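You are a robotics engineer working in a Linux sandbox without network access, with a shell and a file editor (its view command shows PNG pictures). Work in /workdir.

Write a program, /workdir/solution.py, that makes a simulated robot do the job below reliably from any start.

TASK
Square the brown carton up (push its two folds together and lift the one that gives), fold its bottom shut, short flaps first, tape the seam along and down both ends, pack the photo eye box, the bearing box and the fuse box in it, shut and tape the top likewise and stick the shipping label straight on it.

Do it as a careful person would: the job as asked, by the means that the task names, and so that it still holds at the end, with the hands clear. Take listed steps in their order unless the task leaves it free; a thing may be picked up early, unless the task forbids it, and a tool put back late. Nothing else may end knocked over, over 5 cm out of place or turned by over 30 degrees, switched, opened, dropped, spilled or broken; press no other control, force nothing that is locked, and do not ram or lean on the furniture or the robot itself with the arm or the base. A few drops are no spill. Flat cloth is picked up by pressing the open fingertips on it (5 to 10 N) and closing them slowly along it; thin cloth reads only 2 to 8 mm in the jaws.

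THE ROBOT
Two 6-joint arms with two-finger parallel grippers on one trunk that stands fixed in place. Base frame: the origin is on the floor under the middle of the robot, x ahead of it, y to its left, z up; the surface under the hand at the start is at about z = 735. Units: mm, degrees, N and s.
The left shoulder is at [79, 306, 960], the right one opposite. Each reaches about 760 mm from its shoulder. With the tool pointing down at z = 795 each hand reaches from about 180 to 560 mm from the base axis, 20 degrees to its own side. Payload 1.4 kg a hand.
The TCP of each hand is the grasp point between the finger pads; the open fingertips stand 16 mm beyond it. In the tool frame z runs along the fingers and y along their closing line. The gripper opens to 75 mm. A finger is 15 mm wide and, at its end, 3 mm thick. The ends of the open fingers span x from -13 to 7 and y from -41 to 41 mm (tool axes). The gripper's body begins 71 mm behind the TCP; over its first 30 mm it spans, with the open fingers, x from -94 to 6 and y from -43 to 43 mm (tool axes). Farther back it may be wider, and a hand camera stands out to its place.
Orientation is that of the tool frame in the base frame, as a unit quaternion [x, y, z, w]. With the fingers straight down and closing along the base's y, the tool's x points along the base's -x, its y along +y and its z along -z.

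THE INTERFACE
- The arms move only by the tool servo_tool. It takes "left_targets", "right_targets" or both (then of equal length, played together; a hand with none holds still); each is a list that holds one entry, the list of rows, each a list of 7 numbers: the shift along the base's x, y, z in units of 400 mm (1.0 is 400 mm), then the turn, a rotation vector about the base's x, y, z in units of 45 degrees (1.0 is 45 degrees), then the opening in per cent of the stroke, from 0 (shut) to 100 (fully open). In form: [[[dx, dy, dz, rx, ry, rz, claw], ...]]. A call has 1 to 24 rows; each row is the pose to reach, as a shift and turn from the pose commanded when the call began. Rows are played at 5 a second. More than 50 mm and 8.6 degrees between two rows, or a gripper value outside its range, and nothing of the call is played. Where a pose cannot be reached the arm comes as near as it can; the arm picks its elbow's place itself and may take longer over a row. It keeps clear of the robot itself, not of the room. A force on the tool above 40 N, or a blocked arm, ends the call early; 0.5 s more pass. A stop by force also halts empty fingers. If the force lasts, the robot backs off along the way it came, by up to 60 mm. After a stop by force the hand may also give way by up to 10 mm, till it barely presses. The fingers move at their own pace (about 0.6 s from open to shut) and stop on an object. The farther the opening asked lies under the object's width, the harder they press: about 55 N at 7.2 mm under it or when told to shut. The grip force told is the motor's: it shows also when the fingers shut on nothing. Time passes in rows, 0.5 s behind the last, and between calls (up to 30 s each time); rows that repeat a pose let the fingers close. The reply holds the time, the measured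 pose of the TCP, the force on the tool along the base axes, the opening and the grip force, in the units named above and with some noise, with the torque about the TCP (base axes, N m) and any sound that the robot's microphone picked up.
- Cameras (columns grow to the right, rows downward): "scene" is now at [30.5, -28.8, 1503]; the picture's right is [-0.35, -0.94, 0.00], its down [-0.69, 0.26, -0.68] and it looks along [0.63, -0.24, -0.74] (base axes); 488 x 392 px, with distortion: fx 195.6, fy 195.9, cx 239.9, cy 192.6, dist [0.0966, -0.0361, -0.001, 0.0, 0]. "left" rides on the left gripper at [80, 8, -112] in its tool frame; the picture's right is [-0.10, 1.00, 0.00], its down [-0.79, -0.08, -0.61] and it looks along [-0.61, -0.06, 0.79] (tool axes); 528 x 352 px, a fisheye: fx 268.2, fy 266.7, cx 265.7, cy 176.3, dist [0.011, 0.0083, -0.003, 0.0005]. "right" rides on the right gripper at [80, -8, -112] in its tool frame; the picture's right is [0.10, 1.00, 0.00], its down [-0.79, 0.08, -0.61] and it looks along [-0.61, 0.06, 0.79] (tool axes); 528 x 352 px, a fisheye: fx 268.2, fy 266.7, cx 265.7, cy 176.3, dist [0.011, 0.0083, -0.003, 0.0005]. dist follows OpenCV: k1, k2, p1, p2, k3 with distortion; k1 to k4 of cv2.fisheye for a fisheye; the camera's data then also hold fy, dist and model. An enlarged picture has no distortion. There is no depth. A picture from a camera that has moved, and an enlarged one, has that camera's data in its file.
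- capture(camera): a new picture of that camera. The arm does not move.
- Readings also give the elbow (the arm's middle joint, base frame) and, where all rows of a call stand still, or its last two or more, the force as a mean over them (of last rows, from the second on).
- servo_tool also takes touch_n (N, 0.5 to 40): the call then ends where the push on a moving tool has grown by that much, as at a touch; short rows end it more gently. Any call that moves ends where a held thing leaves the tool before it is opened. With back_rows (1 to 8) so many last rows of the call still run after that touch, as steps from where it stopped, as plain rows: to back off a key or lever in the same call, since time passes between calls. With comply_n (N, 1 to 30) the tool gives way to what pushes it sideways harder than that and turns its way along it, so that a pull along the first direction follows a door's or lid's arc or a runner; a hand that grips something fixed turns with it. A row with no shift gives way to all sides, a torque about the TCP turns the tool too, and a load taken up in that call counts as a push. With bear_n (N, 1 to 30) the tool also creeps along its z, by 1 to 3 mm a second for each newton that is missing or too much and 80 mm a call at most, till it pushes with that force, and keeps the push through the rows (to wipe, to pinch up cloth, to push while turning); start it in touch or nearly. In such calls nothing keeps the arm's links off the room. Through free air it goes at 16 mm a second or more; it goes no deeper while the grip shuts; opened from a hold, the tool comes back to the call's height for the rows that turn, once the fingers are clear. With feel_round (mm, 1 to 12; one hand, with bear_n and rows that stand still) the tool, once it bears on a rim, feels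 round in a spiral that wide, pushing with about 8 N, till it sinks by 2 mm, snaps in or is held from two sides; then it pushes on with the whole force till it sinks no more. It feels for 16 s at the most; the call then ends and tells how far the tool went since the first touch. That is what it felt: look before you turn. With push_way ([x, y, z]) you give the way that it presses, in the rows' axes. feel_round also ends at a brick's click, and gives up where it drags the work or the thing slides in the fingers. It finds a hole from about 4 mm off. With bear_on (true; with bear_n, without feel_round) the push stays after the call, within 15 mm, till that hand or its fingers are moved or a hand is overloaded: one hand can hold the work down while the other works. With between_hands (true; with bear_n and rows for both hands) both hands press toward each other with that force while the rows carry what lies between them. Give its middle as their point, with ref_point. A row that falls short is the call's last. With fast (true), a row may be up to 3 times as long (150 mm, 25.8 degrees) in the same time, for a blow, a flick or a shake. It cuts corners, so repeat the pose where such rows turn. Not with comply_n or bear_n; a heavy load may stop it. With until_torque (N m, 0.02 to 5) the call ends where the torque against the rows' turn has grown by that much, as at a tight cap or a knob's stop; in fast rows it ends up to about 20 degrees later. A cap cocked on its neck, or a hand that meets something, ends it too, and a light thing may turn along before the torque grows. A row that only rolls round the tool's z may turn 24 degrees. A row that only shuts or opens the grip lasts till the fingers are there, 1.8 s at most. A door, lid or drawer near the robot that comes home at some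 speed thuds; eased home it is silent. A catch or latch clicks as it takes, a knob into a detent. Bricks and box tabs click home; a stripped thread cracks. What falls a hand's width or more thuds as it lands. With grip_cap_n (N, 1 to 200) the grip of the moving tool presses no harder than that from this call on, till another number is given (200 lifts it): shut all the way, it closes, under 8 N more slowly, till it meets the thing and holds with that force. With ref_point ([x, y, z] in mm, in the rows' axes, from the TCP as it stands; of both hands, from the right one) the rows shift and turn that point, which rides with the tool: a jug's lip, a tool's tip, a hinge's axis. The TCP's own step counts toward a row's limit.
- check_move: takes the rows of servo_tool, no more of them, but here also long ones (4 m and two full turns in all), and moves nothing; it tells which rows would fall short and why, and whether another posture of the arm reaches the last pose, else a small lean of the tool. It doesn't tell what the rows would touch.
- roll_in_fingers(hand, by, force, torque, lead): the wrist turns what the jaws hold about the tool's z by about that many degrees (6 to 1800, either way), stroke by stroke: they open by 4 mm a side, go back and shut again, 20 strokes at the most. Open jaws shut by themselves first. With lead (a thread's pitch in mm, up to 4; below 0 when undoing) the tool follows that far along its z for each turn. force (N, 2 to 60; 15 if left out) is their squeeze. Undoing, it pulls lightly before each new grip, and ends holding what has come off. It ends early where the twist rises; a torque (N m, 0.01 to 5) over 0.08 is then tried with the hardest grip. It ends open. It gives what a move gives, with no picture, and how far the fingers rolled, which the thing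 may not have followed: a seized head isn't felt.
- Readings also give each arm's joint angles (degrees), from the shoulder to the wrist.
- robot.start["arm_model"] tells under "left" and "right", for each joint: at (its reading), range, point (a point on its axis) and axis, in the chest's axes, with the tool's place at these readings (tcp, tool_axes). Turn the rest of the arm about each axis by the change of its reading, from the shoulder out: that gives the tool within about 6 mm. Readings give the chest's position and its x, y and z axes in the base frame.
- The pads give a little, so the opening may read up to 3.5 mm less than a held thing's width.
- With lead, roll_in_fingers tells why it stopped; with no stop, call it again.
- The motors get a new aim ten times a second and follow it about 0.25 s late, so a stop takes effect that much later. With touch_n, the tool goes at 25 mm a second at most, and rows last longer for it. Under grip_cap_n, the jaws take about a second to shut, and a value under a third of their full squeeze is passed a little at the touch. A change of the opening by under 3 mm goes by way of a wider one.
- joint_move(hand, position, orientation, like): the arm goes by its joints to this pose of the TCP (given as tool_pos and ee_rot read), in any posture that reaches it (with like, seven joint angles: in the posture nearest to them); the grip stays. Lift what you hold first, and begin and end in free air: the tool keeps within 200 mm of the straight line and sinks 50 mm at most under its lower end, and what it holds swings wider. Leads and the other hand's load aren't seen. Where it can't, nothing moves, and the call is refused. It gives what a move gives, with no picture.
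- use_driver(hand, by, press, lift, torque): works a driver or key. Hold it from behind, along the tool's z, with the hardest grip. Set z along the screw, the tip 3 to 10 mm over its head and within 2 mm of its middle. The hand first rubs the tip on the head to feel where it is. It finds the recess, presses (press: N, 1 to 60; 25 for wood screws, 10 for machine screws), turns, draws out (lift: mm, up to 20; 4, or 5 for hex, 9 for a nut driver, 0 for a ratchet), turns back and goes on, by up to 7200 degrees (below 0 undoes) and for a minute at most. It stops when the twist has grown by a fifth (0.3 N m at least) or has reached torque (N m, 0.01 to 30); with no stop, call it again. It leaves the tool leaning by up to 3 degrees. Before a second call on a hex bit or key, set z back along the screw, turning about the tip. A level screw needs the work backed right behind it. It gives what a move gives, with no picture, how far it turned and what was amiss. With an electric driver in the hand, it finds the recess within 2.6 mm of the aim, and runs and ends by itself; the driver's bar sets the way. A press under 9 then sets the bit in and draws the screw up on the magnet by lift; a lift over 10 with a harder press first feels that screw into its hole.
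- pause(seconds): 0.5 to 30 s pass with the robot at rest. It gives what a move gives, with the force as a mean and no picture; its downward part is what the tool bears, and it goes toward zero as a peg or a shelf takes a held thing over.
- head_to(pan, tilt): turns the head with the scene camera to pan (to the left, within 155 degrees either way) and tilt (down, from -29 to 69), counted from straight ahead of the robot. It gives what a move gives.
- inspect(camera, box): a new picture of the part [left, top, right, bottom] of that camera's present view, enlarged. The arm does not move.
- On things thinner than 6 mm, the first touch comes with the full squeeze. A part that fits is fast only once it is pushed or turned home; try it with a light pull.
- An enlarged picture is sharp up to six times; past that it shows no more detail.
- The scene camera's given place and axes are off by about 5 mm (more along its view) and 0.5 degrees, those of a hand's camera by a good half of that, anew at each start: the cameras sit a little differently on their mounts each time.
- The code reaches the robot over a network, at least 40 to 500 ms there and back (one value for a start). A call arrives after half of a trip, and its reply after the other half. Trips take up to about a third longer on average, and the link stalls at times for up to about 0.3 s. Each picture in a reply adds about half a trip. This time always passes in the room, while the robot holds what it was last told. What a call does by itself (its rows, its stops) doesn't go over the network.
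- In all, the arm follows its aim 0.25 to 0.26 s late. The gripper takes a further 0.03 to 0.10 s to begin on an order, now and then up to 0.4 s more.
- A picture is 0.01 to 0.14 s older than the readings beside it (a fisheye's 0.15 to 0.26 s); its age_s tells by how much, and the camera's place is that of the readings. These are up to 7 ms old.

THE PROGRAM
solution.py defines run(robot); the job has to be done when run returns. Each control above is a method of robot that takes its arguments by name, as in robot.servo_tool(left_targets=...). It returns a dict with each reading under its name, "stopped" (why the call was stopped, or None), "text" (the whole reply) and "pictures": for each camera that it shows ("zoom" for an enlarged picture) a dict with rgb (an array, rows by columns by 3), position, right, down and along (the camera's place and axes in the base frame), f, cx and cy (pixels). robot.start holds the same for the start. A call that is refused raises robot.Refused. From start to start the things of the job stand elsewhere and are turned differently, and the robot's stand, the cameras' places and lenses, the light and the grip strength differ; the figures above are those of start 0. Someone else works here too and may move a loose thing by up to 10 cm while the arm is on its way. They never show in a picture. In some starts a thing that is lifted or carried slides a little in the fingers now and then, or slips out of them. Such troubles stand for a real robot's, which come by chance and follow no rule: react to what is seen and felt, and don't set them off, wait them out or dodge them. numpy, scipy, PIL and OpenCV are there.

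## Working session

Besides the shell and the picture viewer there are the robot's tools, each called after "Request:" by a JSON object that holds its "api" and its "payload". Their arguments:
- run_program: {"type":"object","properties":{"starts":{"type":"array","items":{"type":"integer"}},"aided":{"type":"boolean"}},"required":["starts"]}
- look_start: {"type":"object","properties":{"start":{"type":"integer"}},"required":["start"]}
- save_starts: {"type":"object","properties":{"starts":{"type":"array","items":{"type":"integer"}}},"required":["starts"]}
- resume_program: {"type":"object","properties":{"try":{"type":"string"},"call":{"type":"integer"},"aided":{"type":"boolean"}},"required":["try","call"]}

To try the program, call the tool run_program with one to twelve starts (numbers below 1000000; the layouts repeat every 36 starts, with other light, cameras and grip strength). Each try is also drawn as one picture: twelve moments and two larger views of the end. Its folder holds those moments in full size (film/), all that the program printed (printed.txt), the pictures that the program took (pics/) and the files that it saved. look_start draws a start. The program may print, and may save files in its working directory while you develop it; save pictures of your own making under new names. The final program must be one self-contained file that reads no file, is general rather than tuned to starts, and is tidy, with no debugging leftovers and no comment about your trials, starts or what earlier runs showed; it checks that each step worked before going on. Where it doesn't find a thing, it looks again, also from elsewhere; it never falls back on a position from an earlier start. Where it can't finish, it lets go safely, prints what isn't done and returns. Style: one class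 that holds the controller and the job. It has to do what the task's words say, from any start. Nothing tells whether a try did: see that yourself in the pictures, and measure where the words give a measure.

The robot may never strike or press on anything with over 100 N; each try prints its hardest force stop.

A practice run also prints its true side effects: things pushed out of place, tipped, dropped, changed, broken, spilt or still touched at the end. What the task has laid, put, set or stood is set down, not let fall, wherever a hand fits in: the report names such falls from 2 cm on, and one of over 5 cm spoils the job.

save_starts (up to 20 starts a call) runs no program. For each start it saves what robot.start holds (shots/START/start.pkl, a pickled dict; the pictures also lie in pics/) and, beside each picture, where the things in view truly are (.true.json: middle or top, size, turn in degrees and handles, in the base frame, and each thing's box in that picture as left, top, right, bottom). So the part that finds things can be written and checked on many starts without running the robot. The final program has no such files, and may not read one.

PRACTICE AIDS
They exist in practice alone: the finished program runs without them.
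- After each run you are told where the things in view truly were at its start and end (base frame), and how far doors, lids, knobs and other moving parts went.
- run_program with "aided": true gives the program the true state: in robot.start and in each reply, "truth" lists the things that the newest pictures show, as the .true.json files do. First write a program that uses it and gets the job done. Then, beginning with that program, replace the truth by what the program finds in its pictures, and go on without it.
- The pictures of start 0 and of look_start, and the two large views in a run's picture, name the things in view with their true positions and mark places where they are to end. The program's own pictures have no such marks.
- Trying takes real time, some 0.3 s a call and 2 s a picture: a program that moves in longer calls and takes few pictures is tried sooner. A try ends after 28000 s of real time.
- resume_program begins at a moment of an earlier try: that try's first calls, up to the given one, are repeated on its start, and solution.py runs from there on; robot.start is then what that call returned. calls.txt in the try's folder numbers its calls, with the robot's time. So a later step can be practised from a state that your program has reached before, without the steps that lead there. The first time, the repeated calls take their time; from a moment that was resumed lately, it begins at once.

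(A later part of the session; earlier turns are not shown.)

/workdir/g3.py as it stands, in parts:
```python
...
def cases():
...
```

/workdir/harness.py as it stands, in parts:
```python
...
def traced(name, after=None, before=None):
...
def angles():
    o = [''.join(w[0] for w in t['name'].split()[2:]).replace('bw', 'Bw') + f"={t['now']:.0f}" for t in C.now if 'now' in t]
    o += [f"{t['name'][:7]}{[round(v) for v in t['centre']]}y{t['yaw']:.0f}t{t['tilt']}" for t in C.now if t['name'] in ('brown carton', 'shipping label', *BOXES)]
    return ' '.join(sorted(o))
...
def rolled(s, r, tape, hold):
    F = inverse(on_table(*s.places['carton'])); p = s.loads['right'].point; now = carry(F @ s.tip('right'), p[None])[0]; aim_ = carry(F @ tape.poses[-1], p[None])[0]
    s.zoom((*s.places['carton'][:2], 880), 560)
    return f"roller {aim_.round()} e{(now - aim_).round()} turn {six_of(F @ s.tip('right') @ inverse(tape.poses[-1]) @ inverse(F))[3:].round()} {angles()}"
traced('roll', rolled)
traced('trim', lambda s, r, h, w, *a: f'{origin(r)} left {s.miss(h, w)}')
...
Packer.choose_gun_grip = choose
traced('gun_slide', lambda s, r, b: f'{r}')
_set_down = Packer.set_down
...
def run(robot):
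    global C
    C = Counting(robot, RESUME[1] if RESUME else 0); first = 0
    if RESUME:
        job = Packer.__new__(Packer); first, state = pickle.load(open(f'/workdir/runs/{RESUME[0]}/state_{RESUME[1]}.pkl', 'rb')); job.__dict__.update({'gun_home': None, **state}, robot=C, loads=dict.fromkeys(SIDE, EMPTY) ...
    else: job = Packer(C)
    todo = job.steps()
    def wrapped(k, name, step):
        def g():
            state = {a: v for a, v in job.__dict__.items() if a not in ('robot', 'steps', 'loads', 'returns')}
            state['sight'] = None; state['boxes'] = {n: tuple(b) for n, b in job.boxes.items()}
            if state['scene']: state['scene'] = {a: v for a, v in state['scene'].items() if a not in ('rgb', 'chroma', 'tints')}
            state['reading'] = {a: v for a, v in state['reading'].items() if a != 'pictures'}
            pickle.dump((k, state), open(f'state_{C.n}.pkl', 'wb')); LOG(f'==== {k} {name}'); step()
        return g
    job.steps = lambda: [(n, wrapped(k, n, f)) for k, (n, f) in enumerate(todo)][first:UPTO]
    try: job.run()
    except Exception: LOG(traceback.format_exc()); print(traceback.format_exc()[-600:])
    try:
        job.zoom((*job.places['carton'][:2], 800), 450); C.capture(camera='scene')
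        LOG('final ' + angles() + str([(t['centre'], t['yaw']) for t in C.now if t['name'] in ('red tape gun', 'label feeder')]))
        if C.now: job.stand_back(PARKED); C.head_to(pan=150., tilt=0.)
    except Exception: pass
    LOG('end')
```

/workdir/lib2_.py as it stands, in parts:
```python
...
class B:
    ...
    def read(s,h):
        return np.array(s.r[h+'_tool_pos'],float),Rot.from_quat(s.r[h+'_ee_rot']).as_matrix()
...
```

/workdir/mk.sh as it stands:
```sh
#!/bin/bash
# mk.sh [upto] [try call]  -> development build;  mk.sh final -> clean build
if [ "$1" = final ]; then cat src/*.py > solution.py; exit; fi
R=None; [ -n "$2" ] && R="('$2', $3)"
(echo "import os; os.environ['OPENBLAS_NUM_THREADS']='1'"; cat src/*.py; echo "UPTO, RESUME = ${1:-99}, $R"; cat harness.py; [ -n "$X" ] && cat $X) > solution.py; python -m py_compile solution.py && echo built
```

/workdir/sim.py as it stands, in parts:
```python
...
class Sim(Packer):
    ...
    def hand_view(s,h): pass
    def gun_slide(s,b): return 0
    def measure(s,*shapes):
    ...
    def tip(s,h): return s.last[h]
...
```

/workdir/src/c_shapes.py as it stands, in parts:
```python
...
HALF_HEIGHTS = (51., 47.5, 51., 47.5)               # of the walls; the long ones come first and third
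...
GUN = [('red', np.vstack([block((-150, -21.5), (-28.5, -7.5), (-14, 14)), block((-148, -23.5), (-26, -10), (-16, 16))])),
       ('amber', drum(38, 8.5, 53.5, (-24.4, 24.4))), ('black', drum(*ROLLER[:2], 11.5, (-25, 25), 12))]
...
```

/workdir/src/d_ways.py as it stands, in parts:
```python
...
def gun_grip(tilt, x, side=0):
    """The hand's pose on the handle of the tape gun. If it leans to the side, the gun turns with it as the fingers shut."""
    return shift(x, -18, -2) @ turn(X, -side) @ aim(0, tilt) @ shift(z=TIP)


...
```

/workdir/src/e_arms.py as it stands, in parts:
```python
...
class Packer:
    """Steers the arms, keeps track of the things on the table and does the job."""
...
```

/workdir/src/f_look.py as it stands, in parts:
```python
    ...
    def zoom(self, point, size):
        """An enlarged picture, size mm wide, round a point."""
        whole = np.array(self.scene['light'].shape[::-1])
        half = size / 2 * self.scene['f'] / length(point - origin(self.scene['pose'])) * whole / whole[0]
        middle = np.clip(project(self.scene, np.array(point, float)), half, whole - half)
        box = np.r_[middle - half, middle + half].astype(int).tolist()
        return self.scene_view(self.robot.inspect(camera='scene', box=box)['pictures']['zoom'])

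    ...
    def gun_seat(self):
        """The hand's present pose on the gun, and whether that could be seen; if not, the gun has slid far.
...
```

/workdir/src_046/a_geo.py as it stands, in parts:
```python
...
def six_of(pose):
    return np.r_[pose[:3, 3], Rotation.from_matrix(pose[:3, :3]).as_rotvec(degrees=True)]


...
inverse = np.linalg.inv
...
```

```bash
cd /workdir; cat src/d_ways.py
```

```text
# ---------------------------------------------------------------- room for the arms
# What is in the way is a list of blocks, each given by its eight corners.

def pairs(*balls):
    return [(x, side * y, z, radius, side * opens) for x, y, z, radius, opens in balls for side in (1, -1)]


# Balls round a hand: middle, radius and the share of the opening that they move by.
FINGER_BALLS = np.array(pairs((-3, 1, -4, 4, .5), (-12, 1, -36, 7, .5)))
HAND_BALLS = np.array(pairs((-15, 13, -74, 13, .5), (-66, 13, -76, 13, .5), (-3, 17, -72, 9, .5), (-4, 33, -99, 10, 0),
                            (-84, 33, -99, 10, 0), (-78, 20, -135, 16, 0))
                      + [(-44, 0, -135, 34, 0), (-44, 0, -182, 36, 0), (80, 0, -128, 18, 0), (35, 0, -145, 8, 0)])
HAND_BLOCKS = [block((-30, 7), (-12, 12), (-50, 0)), block((-94, 6), (-45, 45), (-220, -70)),
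               block((0, 98), (-18, 18), (-150, -110))]
TRUNK_FRONT = 170.
TRUNK = [block((-85, 125), (-415, 415), (600, 895)), block((-85, TRUNK_FRONT), (-436, 436), (600, 862)),
         block((-70, 50), (-60, 60), (895, 1600)),
         block((15, 122), (255, 345), (895, 1000)), block((15, 122), (-345, -255), (895, 1000))]
UPPER_ARM_BLOCK = block((-45, 45), (-45, 45), (0, UPPER_ARM + 40))
HULLS = {'label': [block((-34, 86), (-61, 61), (0, FEEDER_HEIGHT + 4)), block((-58, -34), (-39, 39), (0, FEEDER_HEIGHT + 4))],
         'tape gun': [block((-153, -10), (-30, -6), (0, 47)), block((-16, 165), (-63, 62), (0, 58))],
         'leaflet': [carry(LEAFLET_FACE, block((0, 295), (-215, 215), (-80, 5)))]}

# What a hand holds: its weight, its centre of gravity, the point that it presses with, and balls round it.
Load = namedtuple('Load', 'weight centre point balls')
EMPTY = Load(0., 0 * Z, 0 * Z, np.empty((0, 5)))


def load_of(grip, weight, centre, point, balls):
    """A load from a thing's own points and the hand's pose on it."""
    balls = np.array(balls, float)
    centre, point, *middles = carry(inverse(grip), np.vstack([centre, point, balls[:, :3]]))
    return Load(weight, centre, point, np.column_stack([middles, balls[:, 3], 0 * balls[:, 3]]))


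def bounds(shape):
    corners = np.concatenate([corners for _, corners in shape])
    return block(*zip(corners.min(0), corners.max(0)))


def floor_balls(hull):
    """Balls that fill the ground under a block."""
    radius = min(25, *(hull[7] - hull[0])[:2] / 2)
    xs, ys = (np.linspace(low + radius, high - radius, 1 + int((high - low) / 2 / radius))
              for low, high in zip(hull[0, :2], hull[7, :2]))
    return block(xs, ys, [radius]), radius


def hand_balls(poses, widths, balls):
    return carry(poses, balls[:, :3] + np.multiply.outer(widths, np.outer(balls[:, 4], Y)))


def gap(points, corners):
    """How far points are from a block; negative inside it."""
    edges = corners[[4, 2, 1]] - corners[0]
    axes = edges / length(edges)[:, None]
    local = axes @ points.reshape(-1, 3).T - (axes @ corners.mean(0))[:, None]
    beyond = abs(local) - length(edges)[:, None] / 2
    outside = np.sqrt((np.maximum(beyond, 0) ** 2).sum(0))
    return (outside + np.minimum(beyond.max(0), 0)).reshape(points.shape[:-1])


def dread(margin, scale):
    """The cost of a margin: 20 where none is left, and rising evenly from a little beyond that."""
    short = -margin / scale
    return 20 * np.exp(np.minimum(short, 1)) * np.maximum(short, 1)


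def labour(moves):
    """The cost of the carton's moves."""
    return abs(moves) @ (1 / 70, 1 / 70, 1 / 25)


def search(cost, start, spread, count=70, rounds=5):
    """Random search round one start or several; cost takes a stack of values. Gives the best values and their cost."""
    random = np.random.default_rng(0)
    trials = np.atleast_2d(start).astype(float)
    best, costs = trials[:0], []
    for k in range(rounds + 1):
        best, costs = np.vstack([best, trials]), np.r_[costs, cost(trials)]
        best, costs = best[np.argsort(costs)[:4]], np.sort(costs)[:4]
        trials = best[random.integers(len(best), size=count)] + random.normal(size=(count, len(spread))) * spread / 1.9 ** k
    return best[0], costs[0]


# ---------------------------------------------------------------- ways of a hand
# Each point of a way has a pose, an opening, the force to exert, and the share of the carton's move
# that is done by then. An action is a list of options, each a cost and the ways of its phases.
# Actions are given in the frame of the thing that they work on.

Way = namedtuple('Way', 'poses widths forces shares')
MIRROR = np.diag([1., -1, 1, 1])
ACROSS = turn(Z, 90)                                 # brings the hands to the carton's short walls


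def way(poses, widths=0., forces=0 * Z, shares=0.):
    count = np.broadcast_shapes((1,), poses.shape[:-2], np.shape(widths), np.shape(forces)[:-1], np.shape(shares))
    return Way(np.broadcast_to(poses, count + (4, 4)), np.broadcast_to(widths, count),
               np.broadcast_to(forces, count + (3,)), np.broadcast_to(shares, count))


def chain(ways):
    return Way(*map(np.concatenate, zip(*ways)))


def part(whole, index):
    return Way(*(field[index] for field in whole))


def split(whole, *cuts):
    return [part(whole, slice(first, last)) for first, last in zip((0, *cuts), (*cuts, None))]


def moved(frame, whole):
    return whole._replace(poses=frame @ whole.poses, forces=direct(frame, whole.forces))


def urged(whole, force):
    """A way with a force against friction added where it takes a thing along."""
    steps = np.diff(origin(whole.poses), axis=0) * (np.diff(whole.shares) > 0)[:, None]
    return whole._replace(forces=whole.forces + force * np.vstack([0 * Z, steps / (length(steps)[:, None] + 1e-9)]))


def against(hold, other):
    """A hand stays where its way ends, and holds the carton against the other hand's way."""
    return way(hold.poses[-1], hold.widths[-1], hold.forces[-1] - .8 * other.forces * (X + Y))


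def sided(hand, whole):
    """A way that is given for the left side, on this hand's side."""
    return whole if hand == 'left' else moved(MIRROR, whole._replace(poses=whole.poses @ MIRROR))


def between(start, goal, shares):
    """Frames on the table, these shares of the way from one place to another."""
    start, goal = np.asarray(start)[..., None, :], np.asarray(goal)[..., None, :]
    return on_table(*np.moveaxis(start + np.asarray(shares)[:, None] * (goal - start), -1, 0))


def columns(*rows):
    return np.array(rows, float).T


def vectors(x, y, z):
    return np.stack(np.broadcast_arrays(x, y, z), -1)


def aim(azimuth, tilt, roll=0):
    """Fingers that point down, tilted toward azimuth; without roll the camera is under them."""
    return turn(Z, azimuth) @ turn(Y, -tilt) @ DOWN @ turn(Z, roll)


def styles(*choices):
    """Each choice maps its values to their costs."""
    for style in itertools.product(*choices):
        yield sum(choice[value] for choice, value in zip(choices, style)), style


def clear_of(blocks, action, scale=3, most=40):
    """The options of an action in which the hand itself keeps clear of these blocks."""
    options = []
    for cost, phases in action:
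        whole = chain(phases)
        balls = hand_balls(whole.poses, whole.widths, HAND_BALLS)
        cost += sum(dread((gap(balls, corners) - HAND_BALLS[:, 3]).min(), scale) for corners in blocks) / 4
        if cost < most:
            options.append((cost, phases))
    return options


def touching(points, forces, shares=0.):
    """Shut fingertips, held in any way, go to these points."""
    return [(cost, [way(shift(*np.transpose(points)) @ aim(*style), 0, forces, shares)])
            for cost, style in styles(dict.fromkeys(range(0, 360, 30), 0), {20: 0, 40: 1, 50: 3}, {0: 0, 75: 1, -75: 1})
            if style[1] < 45 or style[2]]


def sliding(x, y):
    """Presses on the folded carton and takes it along."""
    rise, push, shares = columns((50, 0, 0), (5, 0, 0), (0, 2, 0), (0, 6, 0), *((0, 6, k / 6) for k in range(1, 7)),
                                 (0, 6, 1), (0, 6, 1), (3, 0, 1), (50, 0, 1))
    return touching(vectors(x, y, 9 + rise), np.outer(-push, Z), shares)


def dragging(middle):
    """Pinches a standing long flap and takes the carton along."""
    rise, width, shares = columns((60, 30, 0), (0, 30, 0), (0, 0, 0), *((0, 0, k / 10) for k in range(1, 11)),
                                  (0, 30, 1), (60, 30, 1))
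    action = []
    for cost, (flap, roll, lean, x) in styles({0: 0, 180: 0}, {0: 0, 180: 0}, {15: 0, -15: 0, 0: 0, 30: 1, -30: 1, 42: 3, -42: 3},
                                              {0: 0, 55: 1, -55: 1}):
        poses = turn(Z, flap) @ shift(x, -CARTON_WIDTH / 2 - BOARD / 2, middle + 92 + rise) @ aim(roll, lean)
        action.append((cost, split(way(poses, width, shares=shares), 2, 3, 13, 14)))
    return action


# Points of the wall that leans out while the lying carton is bent beyond square.
SWEEP = carry(shift(-CARTON_LENGTH / 2) @ turn(Y, 43), block((-40, -75, -110), np.linspace(-120, 120, 5), [0]))


def squaring(hand, pusher, corner, height=8.5):
    """One hand stays at the lower fold; the other pushes the far fold up, over to its stop and lets it spring back.

    The folded carton gives only if shut fingertips push at the very hinge, at about this height.
    Once it has risen, they open and take the fold between them.
    """
    folded = corner < 10
    if folded:
        angle, push = columns(*[(FLAT, 0)] * 5, (FLAT, 4), (FLAT, 9), (FLAT, 14), (FLAT, 19), (3, 22), (6, 22), (10, 22),
                              (15, 21), (20, 19), (26, 15), (32, 10), (38, 6), (45, 4), (60, 3), (75, 3), (90, 3.5),
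                              (102, 4), (112, 4))
    else:
        angle = np.r_[[corner] * 4, np.linspace(corner, 112, 19)]
        push = np.interp(angle - corner, (0, 20), (0, 4)) / sin(np.clip(angle, 30, 90))
    angle = np.r_[angle, 112, 112, 120, 126, 132, 137, 125, 112, 100, 88, 75, 60, 60]
    push = np.r_[push, 4.7, 4.7, [4.] * 4, [0.] * 7]
    out, up = CARTON_LENGTH / 2 + 148 * cos(angle), height - 5.6 + 148 * sin(angle)
    slope = np.r_[bearing(out + 107.5, up - 1.5)[:23], [70] * 13]
    forces, width = vectors(0, -push * cos(slope), -push * sin(slope)), 0
    if hand == pusher:
        tilt = np.interp(angle, (0, 60, 90, 150), (28, 43, 43, 15))
        width = np.interp(np.arange(36), (17, 19), (0 if folded else 16, 16))
        out[[0, 1, 2, 3, 4, -1]] += 22, 22, 22, 14, -2, 30
        up[:4] += (70, 0, 1 - height, 0) if folded else (70, 20, 20, 12)
        up[-3:] += 16, 42, 75
        forces[8:23, 2] += .5
    else:
        tilt, forces = np.interp(angle, (45, 105), (28, 50))[:25], forces[:25]
        out, up = np.r_[[130] * 3, 119, 110, [107.5] * 18, 170, 220], np.r_[70, 9, 1, [1.5] * 20, 15, 70]
        forces[3:, 2], forces[23:] = -1, 0
    forces[2, 2] = -2.5 * folded
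    action = []
    for cost, (azimuth, least, roll) in styles({0: 0, 15: .5, -15: .5, 30: 2, -30: 2, 45: 5},
                                               {0: 0, 40: 2} if hand == pusher else {0: 0, 40: 1, 50: 3}, {90: 0, -90: 0}):
        whole = way(shift(0, out, up) @ aim(azimuth - 90, np.maximum(tilt, least), roll), width, forces)
        action.append((cost, split(moved(ACROSS, sided(hand, whole)), 2, 3, 5, 9, 16, 23, 25, 29)))
    return action


def tipping(hand, frame, half, before, after, quarters=1):
    """Open fingertips squeeze the carton's middle, take it along and tip it away from the robot, by a quarter turn or none.

    half is its half width between the hands, before and after are the heights of its middle.
    """
    angles = np.linspace(0, 90, 13)
    heights = 9 + before * cos(angles) + after * sin(angles) if quarters else before + 0 * angles
    out, up, angle, push = columns((45, before + 45, 15, 0), (18, before, 0, 0), (2, before, 0, 0), (1, before, 0, 7),
                                   *((1, height, .92 * a, 7) for a, height in zip(angles, heights)),
                                   (1, after, 83, 7), (1, after, 83, 0), (30, after + 5, 70, 0), (50, after + 70, 55, 0))
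    forces = vectors(0, -push, .7 * quarters * (push > 0))
    shares = np.r_[[0] * 4, angles / 90, [1] * 4]
    action = []
    for cost, (cone, first, roll) in styles({34: 0, 44: 1, 54: 4}, dict.fromkeys((30, 15, 45, 60, 0), 0), {90: 0, -90: 0}):
        poses = shift(0, half + out, up) @ turn(Y, first + (angle if quarters else 45)) @ aim(cone - 90, 90, roll)
        action.append((cost, split(moved(frame, sided(hand, way(poses, 48, forces, shares))), 2, 4, 18)))
    return action


# The quarter turns: the frame, the half width between the hands, and the heights of the carton's middle.
STAND_UP = ACROSS, CARTON_LENGTH / 2 + BOARD, CARTON_WIDTH / 2 + BOARD, UPSIDE_DOWN
LAY_ON_END = shift(), CARTON_WIDTH / 2 + BOARD, UPSIDE_DOWN, CARTON_LENGTH / 2 + BOARD
SET_UPRIGHT = shift(), CARTON_WIDTH / 2 + BOARD, CARTON_LENGTH / 2 + BOARD, UPRIGHT


def shoving(quarters, middle):
    """The motion that only takes the standing carton along, by the walls that face the hands when it is turned so."""
    return turn(Z, 90 * quarters), (CARTON_WIDTH, CARTON_LENGTH)[quarters % 2] / 2 + BOARD, middle, middle, 0


def flap_point(half, hinge, angle, radius, off):
    """The y and z of a point outside the left flap, and the way into that flap."""
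    inward = vectors(0, -cos(angle), -sin(angle))
    return (half - radius * sin(angle) + (BOARD + off) * cos(angle),
            hinge + radius * cos(angle) + (BOARD + off) * sin(angle), inward)


def creasing(hand, middle, rest=0):
    """One finger folds a short flap in, and the other pinches it against its wall, so that it stays level.

    Before that the right hand backs the wall under its flap, for the left hand's turn.
    """
    backing = [(0, -10, 10), (0, -10, 1), (0, -10, 10)] if hand == 'right' else [(0, 56, 10)] * 3
    angle, radius, off = columns((0, 96, 35), (0, 56, 10), *backing, (0, 56, 10),
                                 *((a, 56 - a / 26, 1.5) for a in (0, 10, 20, 35, 50, 70, 90, 110, 120, 130, 140, 150, 162)),
                                 *((a, 52, 6.5) for a in (140, 125, 110, 90, 70, 50)), (50, 52, 45))
    tilt, back = np.interp(angle, (0, 90, 140), (28, 22, 16)), off > 2
    y, z, inward = flap_point(CARTON_LENGTH / 2, middle + HALF_HEIGHTS[1], angle, radius, off)
    pinch = (CARTON_LENGTH / 2 - y + 1.9 + 8 * (angle < 145)) / cos(tilt)
    width = np.minimum(75, pinch + (75 - pinch) * np.interp(angle, (110, 140), (1, 0)) + 10 * back)
    forces = inward * (np.interp(angle - rest, (0, 20, 90), (0, 4.6, 4)) * (angle < 145) * ~back)[:, None]
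    finger = shift(0, y, z) @ turn(X, -tilt) @ shift(y=width / 2 + 1.5)
    action = [(cost, split(moved(ACROSS, sided(hand, way(shift(x) @ finger @ aim(0, lean, roll), width, forces))), 2, 4, 6, 19))
              for cost, (lean, roll, x) in styles({8: 0, -5: 0, 20: 1, 32: 3}, {0: 0, 180: 0}, {-35: 0, -15: 0, 10: 0, 35: 0, 55: 1})]
    return clear_of([corners for _, corners in placed(shift(z=middle), carton_shape())[1::6]], action, most=6)


def folding(hand, middle, rest=0):
    """Shut fingertips fold a long flap down from where it rests, and later leave it.

    They push just as hard as it resists; otherwise they would slide down to its hinge.
    """
    angle, radius, off = columns((0, 85, 50), (0, 55, 10), *((a, 55, 3) for a in (0, 7, 14, 22, 30, 40, 40, 50, 60, 70, 80)),
                                 (90, 53, 2), (60, 55, 12), (30, 70, 40))
    push = np.interp(angle - min(rest, SPRUNG), (0, 20, 50, 90), (0, 8.2, 7.8, 7.2)) * (off < 5)
    y, z, inward = flap_point(CARTON_WIDTH / 2, middle + HALF_HEIGHTS[0], angle, radius, off)
    return [(cost, split(sided(hand, way(shift(0, y, z) @ aim(azimuth - 90, tilt, roll), 0, inward * push[:, None])), 2, 14))
            for cost, (azimuth, tilt, roll) in styles({0: 0, 20: .5, -20: .5, 40: 2}, {38: 0, 50: 1}, {90: 0, -90: 0})]


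def holding(middle):
    """The left hand holds both long flaps down, at first on the seam and then beside it."""
    top = middle + HALF_HEIGHTS[0] + BOARD
    y, z, push = columns((30, 70, 0), (17, 50, 0), (8, 35, 3), (0, 20, 6), (-5, 8, 9), (-5, 0, 15), (19, 14, 0))
    seam = [(cost, split(way(shift(-45, y, top + z) @ aim(azimuth, tilt, roll), 41, np.outer(-push, Z)), 6))
            for cost, (azimuth, tilt, roll) in styles({-48: 0, -38: .5, -28: 2, -58: 2}, {40: 0, 47: 2, 30: 2}, {0: 0})]
    x, y, z, push = columns((-40, 75, 30, 0), (0, 57, 10, 0), (0, 57, 0, 2.5), (0, 57, 0, 2.5), (0, 57, 0, 14),
                            (0, 57, 8, 0), (0, 110, 70, 0))
    side = [(cost, split(way(shift(x, y, top + z) @ aim(azimuth, tilt, roll), 0, np.outer(-push, Z)), 5))
            for cost, (azimuth, tilt, roll) in styles({-65: 0, -80: 0, -50: 2}, {48: 0, 40: 2}, {0: 0, 45: .5, -45: .5})]
    return seam, side


def gun_grip(tilt, x, side=0):
    """The hand's pose on the handle of the tape gun. If it leans to the side, the gun turns with it as the fingers shut."""
    return shift(x, -18, -2) @ turn(X, -side) @ aim(0, tilt) @ shift(z=TIP)


def slid(grip, pitch, rise):
    """A grip on the gun after that has turned and sunk in the fingers."""
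    return shift(z=rise) @ grip @ shift(z=-TIP) @ turn(Y, -pitch) @ shift(z=TIP)


GUN_GRIPS = list(styles({21: 0, 27: 2, 33: 5}, {-43: 0, -60: 4}, {0: 0, 7: 2}))


def gun_load(grip):
    return load_of(grip, 4.5, (10, -3, -3), ROLLER, [(38, 8.5, 0, 56), (*ROLLER, 28), (-135, -18, 0, 20), (-80, -18, 0, 20)])


def taping(middle, grip, low):
    """The roller goes up the far wall, along the seam and down the near wall, where the blade cuts.

    It presses on the walls and the top, and hardly at all round the edges; the tape breaks if that stretch is long.
    Each row holds the roller's x and z, the slope of the handle, and the forces along x and downward.
    The slope low keeps the blade off the near wall.
    """
    wall, top = CARTON_LENGTH / 2 + BOARD + ROLLER_RADIUS, BOARD + ROLLER_RADIUS + 2
    first, last = (-49, -46) if middle == UPRIGHT else (-58, -52)
    behind = [(wall + 24, 25, 70, 0, 0), (wall + 14, first, 76, 0, 0)]
    far_wall = [(wall, first, 76, -2, 0), *((wall - 3, z, 76, -6, 0) for z in (first, first, -28, -9, -9))]
    far_edge = [(wall, -9, 76, -1, 0), (wall, 5, 74, -1, 0), (119, 18, 72, -.5, 0), (107, top + 1, 70, -.5, 0), (97, top, 70, -.5, .7)]
    first_part = [(96, top, 70, -.8, 4), (95, top, 70, -.8, 8), (95, top, 70, -.8, 8), (58, top, 70, -.5, 9)]
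    second_part = [(20, top, 65, 0, 9), (-40, top, 55, 0, 9), (-80, top, 47, 0, 8), (-98, top, 45, 0, 7), (-98, top, 45, 0, 7),
                   (-101, top, 45, 0, 1), (-120, 19, 43, 0, 0), (-131, 4, 43, 0, 0)]
    near_edge = [(-129, -14, low, 0, .4), (-wall, -17, low, 2, .4), (-wall, -20, low, 5.5, .4), (-wall, -23, low, 5.5, .4)]
    near_wall = [(-wall, z, low, 5.5, 1) for z in (-33, last)]
    cut = [*((-wall, last, handle, 2.5, 1) for handle in (50, 55, 60)), (-wall, last, 64, 3.5, 1), (-wall, last + 6, 70, 3.5, 1)]
    away = [(-140, last - 4, 52, 0, 0), (-150, -38, 51, 0, 0), (-150, 25, 51, 0, 0)]

    def phase(rows):
        x, z, handle, push, press = columns(*rows)
        poses = shift(x, 0, middle + HALF_HEIGHTS[0] + z) @ turn(Y, handle) @ turn(X, 90) @ shift(*-ROLLER) @ grip
        return way(poses, 0, vectors(push, 0, -press))
    return [(0, [*map(phase, (behind, far_wall, far_edge, first_part, second_part, near_edge, near_wall, cut, away))])]


def towing():
    """Pinches the end of the gun's handle and draws the gun over the table."""
    rise, width, shares = columns((45, 52, 0), (0, 52, 0), (0, 0, 0), *((0, 0, k / 10) for k in range(1, 11)), (0, 52, 1), (45, 52, 1))
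    return [(cost, split(way(shift(z=GUN_REST + rise) @ gun_grip(*style), width, shares=shares), 2, 3, 13, 14))
            for cost, style in styles({20: 0, 33: 0, 47: 0}, {-95: 0, -125: 1}, {0: 0, 7: 2})]


def taking(grip, width, rise=80):
    """The phases in which a hand comes down on a thing, shuts and lifts it."""
    return split(way(shift(z=np.array([rise, rise / 2, 0, 0, 6, rise])) @ grip, (width, width, width, 0, 0, 0)), 1, 3, 4)


def leaving(poses, width):
    """The phases in which a hand sets a thing down along these poses, opens and goes back."""
    forces = np.outer(np.arange(len(poses)) == len(poses) - 1, -1.5 * Z)
    return [way(poses, 0, forces), way(poses[-1], width), way(poses[-2::-1], width)]


def arming():
    return [(cost, taking(shift(z=GUN_REST) @ gun_grip(*style), 52, 100)) for cost, style in GUN_GRIPS]


def box_grip(box, lean, x):
    return shift(x, 0, box.high - 16) @ aim(0, lean)


def box_grips(box):
    return [(hand, box_grip(box, lean, 0)) for hand in SIDE for lean in (0, 15, 30, 44, -15, -30, -44)]


def box_load(box, grip):
    balls = [(side * (box.long - box.wide) / 2, 0, box.high / 2, box.wide / 2) for side in (1, -1)]
    return load_of(grip, box.weight, Z * box.high / 2, 0 * Z, balls)


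def picking(box, grip):
    """The hand may come askew, where it does not reach otherwise: the box turns as the fingers shut."""
    action = []
    for cost, (yaw, skew, side) in styles(dict.fromkeys(range(0, 360, 90 if box.long == box.wide else 180), 0),
                                          {0: 0, 20: 4, -20: 4}, {0: 0, 10: 3, -10: 3}):
        pose = turn(Z, yaw + skew) @ shift(z=box.high / 2) @ turn(X, side) @ shift(z=-box.high / 2) @ grip
        action.append((cost, taking(pose, min(75, box.wide + 22 + abs(skew) / 2))))
    return action


def pushing(box, direction):
    """Open fingertips push a box at the middle of a side, or reach over it and pull."""
    half = (box.wide if direction % 180 else box.long) / 2
    back, up, shares = columns((19, 85, 0), (19, 11, 0), *((6, 11, k / 6) for k in range(7)), (19, 11, 1), (19, 85, 1))
    action = []
    for cost, (side, (tilt, roll)) in styles({0: 0, 22: 1, -22: 1},
                                             {(25, 0): 0, (42, 0): 0, (5, 180): 0, (25, 180): 0, (-18, 180): 1, (-35, 180): 3}):
        x = -half - back + (box.high - 11) * min(0, sin(tilt) / cos(tilt))
        action.append((cost, [way(turn(Z, direction) @ shift(x, 0, up) @ turn(X, side) @ aim(0, tilt, roll), 22, shares=shares)]))
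    return action


def putting(box, grip):
    return [(0, leaving(shift(z=np.array([70, 10, 0])) @ grip, box.wide + 16))]


def packing(box, grip):
    """Lowers a box to its berth, leaning toward the carton's middle to keep the fingers off the wall.

    It must lie out of reach of the short flaps when these are creased.
    """
    free = CARTON_LENGTH / 2 - 2 - np.sqrt(FLAP ** 2 - (2 * HALF_HEIGHTS[1] - box.high) ** 2) - box.long / 2
    x, y = np.clip(box.berth[0], -abs(free), abs(free)), box.berth[1]
    up, inside, eased = columns((200, .3, 1), (150, .4, .6), (100, .7, .2), (55, 1, 0), (14, 1, 0), (0, 1, 0))
    action = []
    for cost, (yaw, side, (ease_x, ease_y)) in styles({0: 0, 180: 0}, {13: 0, 18: .5}, {
            (0, 0): 0, (25, 0): 1, (-25, 0): 1, (0, 22): 1, (0, -22): 1}):
        poses = (shift(x, y * inside, 2 * BOARD + box.wide / 2 * sin(side) + up) @ turn(Y, ease_x * eased)
                 @ turn(X, np.sign(y) * side * inside + ease_y * eased) @ turn(Z, yaw) @ grip)
        action.append((cost, leaving(poses, box.wide + 8)))
    walls = [carry(turn(Z, 90 * k), block((half, 400), (-400, 400), (0, UPRIGHT + HALF_HEIGHTS[0] + FLAP)))
             for k, half in enumerate((CARTON_LENGTH / 2, CARTON_WIDTH / 2) * 2)]
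    return clear_of(walls[1::2], clear_of(walls[::2], action, 7, 5), 2, 9)


def label_grip(slant, roll):
    """A level pinch, about the point where it holds the label."""
    return turn(Z, slant) @ aim(0, 90, roll)


def peeling(grip):
    x, z, width = columns((-110, 60, 34), (-92, 10, 34), (-67, 0, 34), (-43, -1, 34), (-43, -1, 0), (-47, 15, 0), (-67, 45, 0),
                          (-117, 100, 0))
    return [(0, split(way(shift(x, 0, FEEDER_HEIGHT + z) @ turn(Y, 20) @ grip, width), 1, 4, 5))]


def sticking(frame, grip):
    """Lays the label's far end down and then, when that is held, the end in the fingers."""
    x, z, width = columns((-19, 95, 0), (-21, 50, 0), (-35, 30, 0), (-42, 9, 0), (-42, 9, 10), (-73, 15, 10), (-85, 40, 10))
    return [(cost, split(way(frame @ shift(x, 0, z) @ turn(Y, pitch) @ grip, width), 1, 3, 4, 5))
            for cost, (pitch,) in styles({23: 0, 33: 1.5, 43: 4})]


def pinning(frame):
    """Holds the label's far end down, and later leaves it."""
    z, push = columns((60, 0), (15, 0), (0, 5), (0, 5), (60, 0))
    return [(cost, split(whole, 4)) for cost, (whole,) in touching(carry(frame, vectors(45, 0, z)), np.outer(-push, Z))]


def dabbing(frame):
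    """Presses the label on, spot by spot; rubbing would drag the carton."""
    spots = [(45, 0), (15, 0), (-15, 0), (-45, 0)]
    x, y, z, push = columns((*spots[0], 60, 0), *((*spot, z, push) for spot in spots for z, push in ((12, 0), (0, 6), (0, 6), (12, 0))),
                            (*spots[-1], 60, 0))
    return touching(carry(frame, vectors(x, y, z)), np.outer(-push, Z))
```

```bash
cd /workdir; python - <<'E'
s=open('sim.py').read()
s=s.replace("def gun_slide(s,b): return 0","def gun_seat(s): return s.returns['right'][2], True")
open('sim.py','w').write(s)
h=open('harness.py').read()
h=h.replace("""traced('gun_slide', lambda s, r, b: f'{r}')""","""traced('gun_seat', lambda s, r: f"{r[1]} {six_of(inverse(s.returns['right'][2]) @ r[0])}")""")
h=h.replace("not in ('robot', 'steps', 'loads', 'returns')","not in ('robot', 'steps', 'loads', 'returns', 'seated')")
h=h.replace("{'gun_home': None, **state}","{'gun_home': None, 'seated': None, **state}")
old=h[h.index("    s.zoom((*s.places['carton'][:2], 880), 560)"):h.index("traced('roll', rolled)")]
new='''    extra = ''
    if abs(aim_[0]) > 120 and aim_[2] < s.middle + HALF_HEIGHTS[0] and len(tape.poses) > 3:
        s.zoom((*s.places['carton'][:2], 880), 560)
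        extra = angles() + ' GUN ' + str([(t['centre'], t['yaw'], t['tilt']) for t in C.now if t['name'] == 'red tape gun']) + ' FL ' + str([t['centre'] for t in C.now if 'long' in t['name'] and 'centre' in t])
    return f"roller {aim_.round()} e{(now - aim_).round()} turn {six_of(F @ s.tip('right') @ inverse(tape.poses[-1]) @ inverse(F))[3:].round()} {extra}"
'''
h=h.replace(old,new)
open('harness.py','w').write(h)
E
cat g3.py; ./mk.sh; time python sim.py "[28]" 1
```

```text
from dev import *
import re
def cases():
    for s in (27,26,19,11,3,34,41,43,45,50,59,36):
        run=f'046_start{s}'; log=open(f'runs/{run}/log.txt').read().split('\n')
        st=[int(l.split()[0]) for l in log if '==== 6' in l][0]; j=job_at(run,st); cam=j.mounts['right']@nudge(j.errors['right'][9:])
        for l in log:
            if 'gun grip' in l: tilt=float(re.findall(r'tilt (-?\d+)',l)[0]); x=round(float(re.findall(r'\[\s*(-?[\d.]+)',l)[0])-TIP*sin(tilt))
            if 'gun_slide' in l:
                n=int(l.split()[0]); a,b=caps(run,n-16,n)[-2:]
                yield f'{s}/{n}',tilt,x,cam,view_of(load(pic_at(run,a))),view_of(load(pic_at(run,b)))
    for f,g in (('19/gun_209','19/gun_254'),('3/gun_197','3/gun_223'),('32/gun_423','32/gun_447')):
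        (a,gun),(b,_)=(pickle.load(open(f'runs/045_start{k}.pkl','rb')) for k in (f,g))
        yield f,21,-43,inverse(gun@gun_grip(21,-43))@a['pose'],a,b
def seat(before,now,cam,tilt,x):
    def pixels(grips,points): return project(dict(before,pose=cam),carry(inverse(grips),points))
    def bands(view):
        light=np.log(view['light']); rise=cv2.Sobel(light,cv2.CV_32F,0,1)/4
        return rise/(abs(rise)+.06)
    grip=gun_grip(tilt,x)
    face=block(np.arange(-16,96,1.5),np.arange(-30,4,1.5),[24.4]); end=block(np.arange(-36,-17,1.),np.arange(-26,-9,1.5),[15])
    points=np.vstack([face,end]); local=carry(inverse(grip@cam),points); px=pixels(grip,points)
    mid=project(dict(before,pose=cam),np.array([-27,0,-23.]))
    keep=(abs(px[:,0]-mid[0]-2)<15)&(px[:,1]<mid[1]+LOW); points,px=points[keep],px[keep]
    a=sample(bands(before),px); a-=a.mean()
    grid=block(np.arange(-6,32,1.),np.arange(-4,22,1.),[0])
    grips=np.array([shift(z=dz)@gun_grip(tilt+p,x) for p,dz,_ in grid])
    b=sample(bands(now),pixels(grips,points)); b-=b.mean(-1,keepdims=True)
    s=b@a/length(b)/length(a)
    k=s.argmax(); zero=s[(grid[:,0]==0)&(grid[:,1]==0)][0]
    lat=carry(grips[k]@inverse(grip),ROLLER[None])[0]-ROLLER
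    return f'pitch {grid[k,0]:3.0f} dz {grid[k,1]:3.0f} score {s[k]:.2f} zero {zero:5.2f} lateral {lat[2]:3.0f}'
if __name__=='__main__':
  LOW=50
  out=[f'{name:8.8s}t{tilt:.0f} '+seat(a,b,cam,tilt,x) for name,tilt,x,cam,a,b in cases()]
  for i in range(0,len(out),2): print(' | '.join(out[i:i+2]))
built
28 find the things         0.0s
28 locate the hands        0.1s views 8 8
28 make room               0.0s
28 square the carton up   22.0s PUSH photo [ -4. -50.   0.] BOX photo [489.  49. -95.] BOX photo [ 509.  341. -347.] l0 r0 slide [359. -58. -94.] l2 r1
28 stand it bottom up      2.3s l0 r0 tip [359. -58. -94.]
28 fold the short flaps o  1.6s l0 r0
28 fold the long flaps an  7.6s r1 drag [422. -96.   6.] l2 l1 l0 r1 r2 r2
28 lay it on end           2.7s l0 r0 tip [422. -96.   6.]
28 set it upright          0.9s l0 r0 tip [422. -96.   6.]
28 pack the photo eye box 16.5s l0 r0 shove78 [363. -48.  25.] l0 l3
28 pack the bearing box    0.4s l1 l3
28 pack the fuse box       0.5s l0 l1
28 fold the short flaps o  2.9s r0 drag [ 367.  -47. -117.] l0 r1
28 fold the long flaps an  3.8s r0 drag [413. -54.  16.] l2 l1 l0 r1 r4 r4
28 put the tape gun back   0.0s
28 lay the label on        2.0s l1 r0
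28 press the label on      0.0s r0
28 done worst 4 fold the long flaps an rows 1452
real	1m3.776s
user	1m2.233s
sys	0m1.356s
```

```bash
cd /workdir; cat > g4.py <<'E'
from g3 import *
class R:
    def pause(s,**k): return {}
for name,tilt,x,cam,a,b in cases():
    j=Packer.__new__(Packer); j.robot=R(); j.seated=a; j.camera=lambda h:cam; j.hand_view=lambda h:b; j.loads={}
    j.returns={'right':(0,0,gun_grip(tilt,x),0)}
    g,seen=j.gun_seat(); d=six_of(inverse(gun_grip(tilt,x))@g)
    print(name[:9],seen,d[[0,2,4]].round(),end=' | ')
E
python g4.py
```

```text
27/250 True [-0. -0.  0.] | 27/315 True [ 0.  2. -1.] | 27/337 True [-1.  1. -4.] | 27/365 True [-0. -0.  0.] | 27/413 True [-1. -0. -2.] | 27/436 True [-1. -0. -3.] | 27/459 True [-0. -0.  0.] | 27/508 True [ 1.  2. -1.] | 27/743 True [-0. -0.  0.] | 27/797 False [ -7.  -8. -16.] | 27/886 True [-0. -0.  0.] | 27/909 True [-1. -0. -2.] | 26/202 True [-0. -0.  0.] | 26/224 True [-0. -0.  0.] | 26/246 True [-0. -0.  0.] | 26/285 True [-0. -0.  0.] | 26/307 True [-0. -0.  0.] | 26/329 True [-0. -0.  0.] | 19/242 True [-0. -0.  0.] | 19/455 True [-0. -0.  0.] | 11/242 True [-0. -0.  0.] | 11/439 True [-1. -0. -5.] | 11/468 True [ 0.  2. -2.] | 3/268 True [-0. -0.  0.] | 3/374 True [ -3.  -1. -10.] | 34/255 True [ 0. -0.  0.] | 34/554 True [ 0. -0.  0.] | 34/607 True [-2. -1. -5.] | 34/635 True [ 0.  1. -1.] | 41/184 True [-0. -0.  0.] | 41/365 True [-0. -0.  0.] | 43/224 True [-1.  1. -4.] | 43/317 True [-0. -0.  0.] | 43/371 True [-1.  1. -4.] | 45/219 True [-0. -0.  0.] | 45/437 True [-0. -0.  0.] | 50/180 True [-0. -0.  0.] | 50/367 True [-0. -0.  0.] | 59/221 True [-0. -0.  0.] | 59/492 True [-0. -0.  0.] | 36/240 True [-0. -0.  0.] | 36/293 True [-0. -0.  0.] | 36/525 True [-0. -0.  0.] | 36/582 True [-0. -0.  0.]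 | 19/gun_20 False [ -7.  -8. -16.] | 3/gun_197 True [-0. -0.  0.] | 32/gun_42 True [ 0.  1. -1.] | 
```

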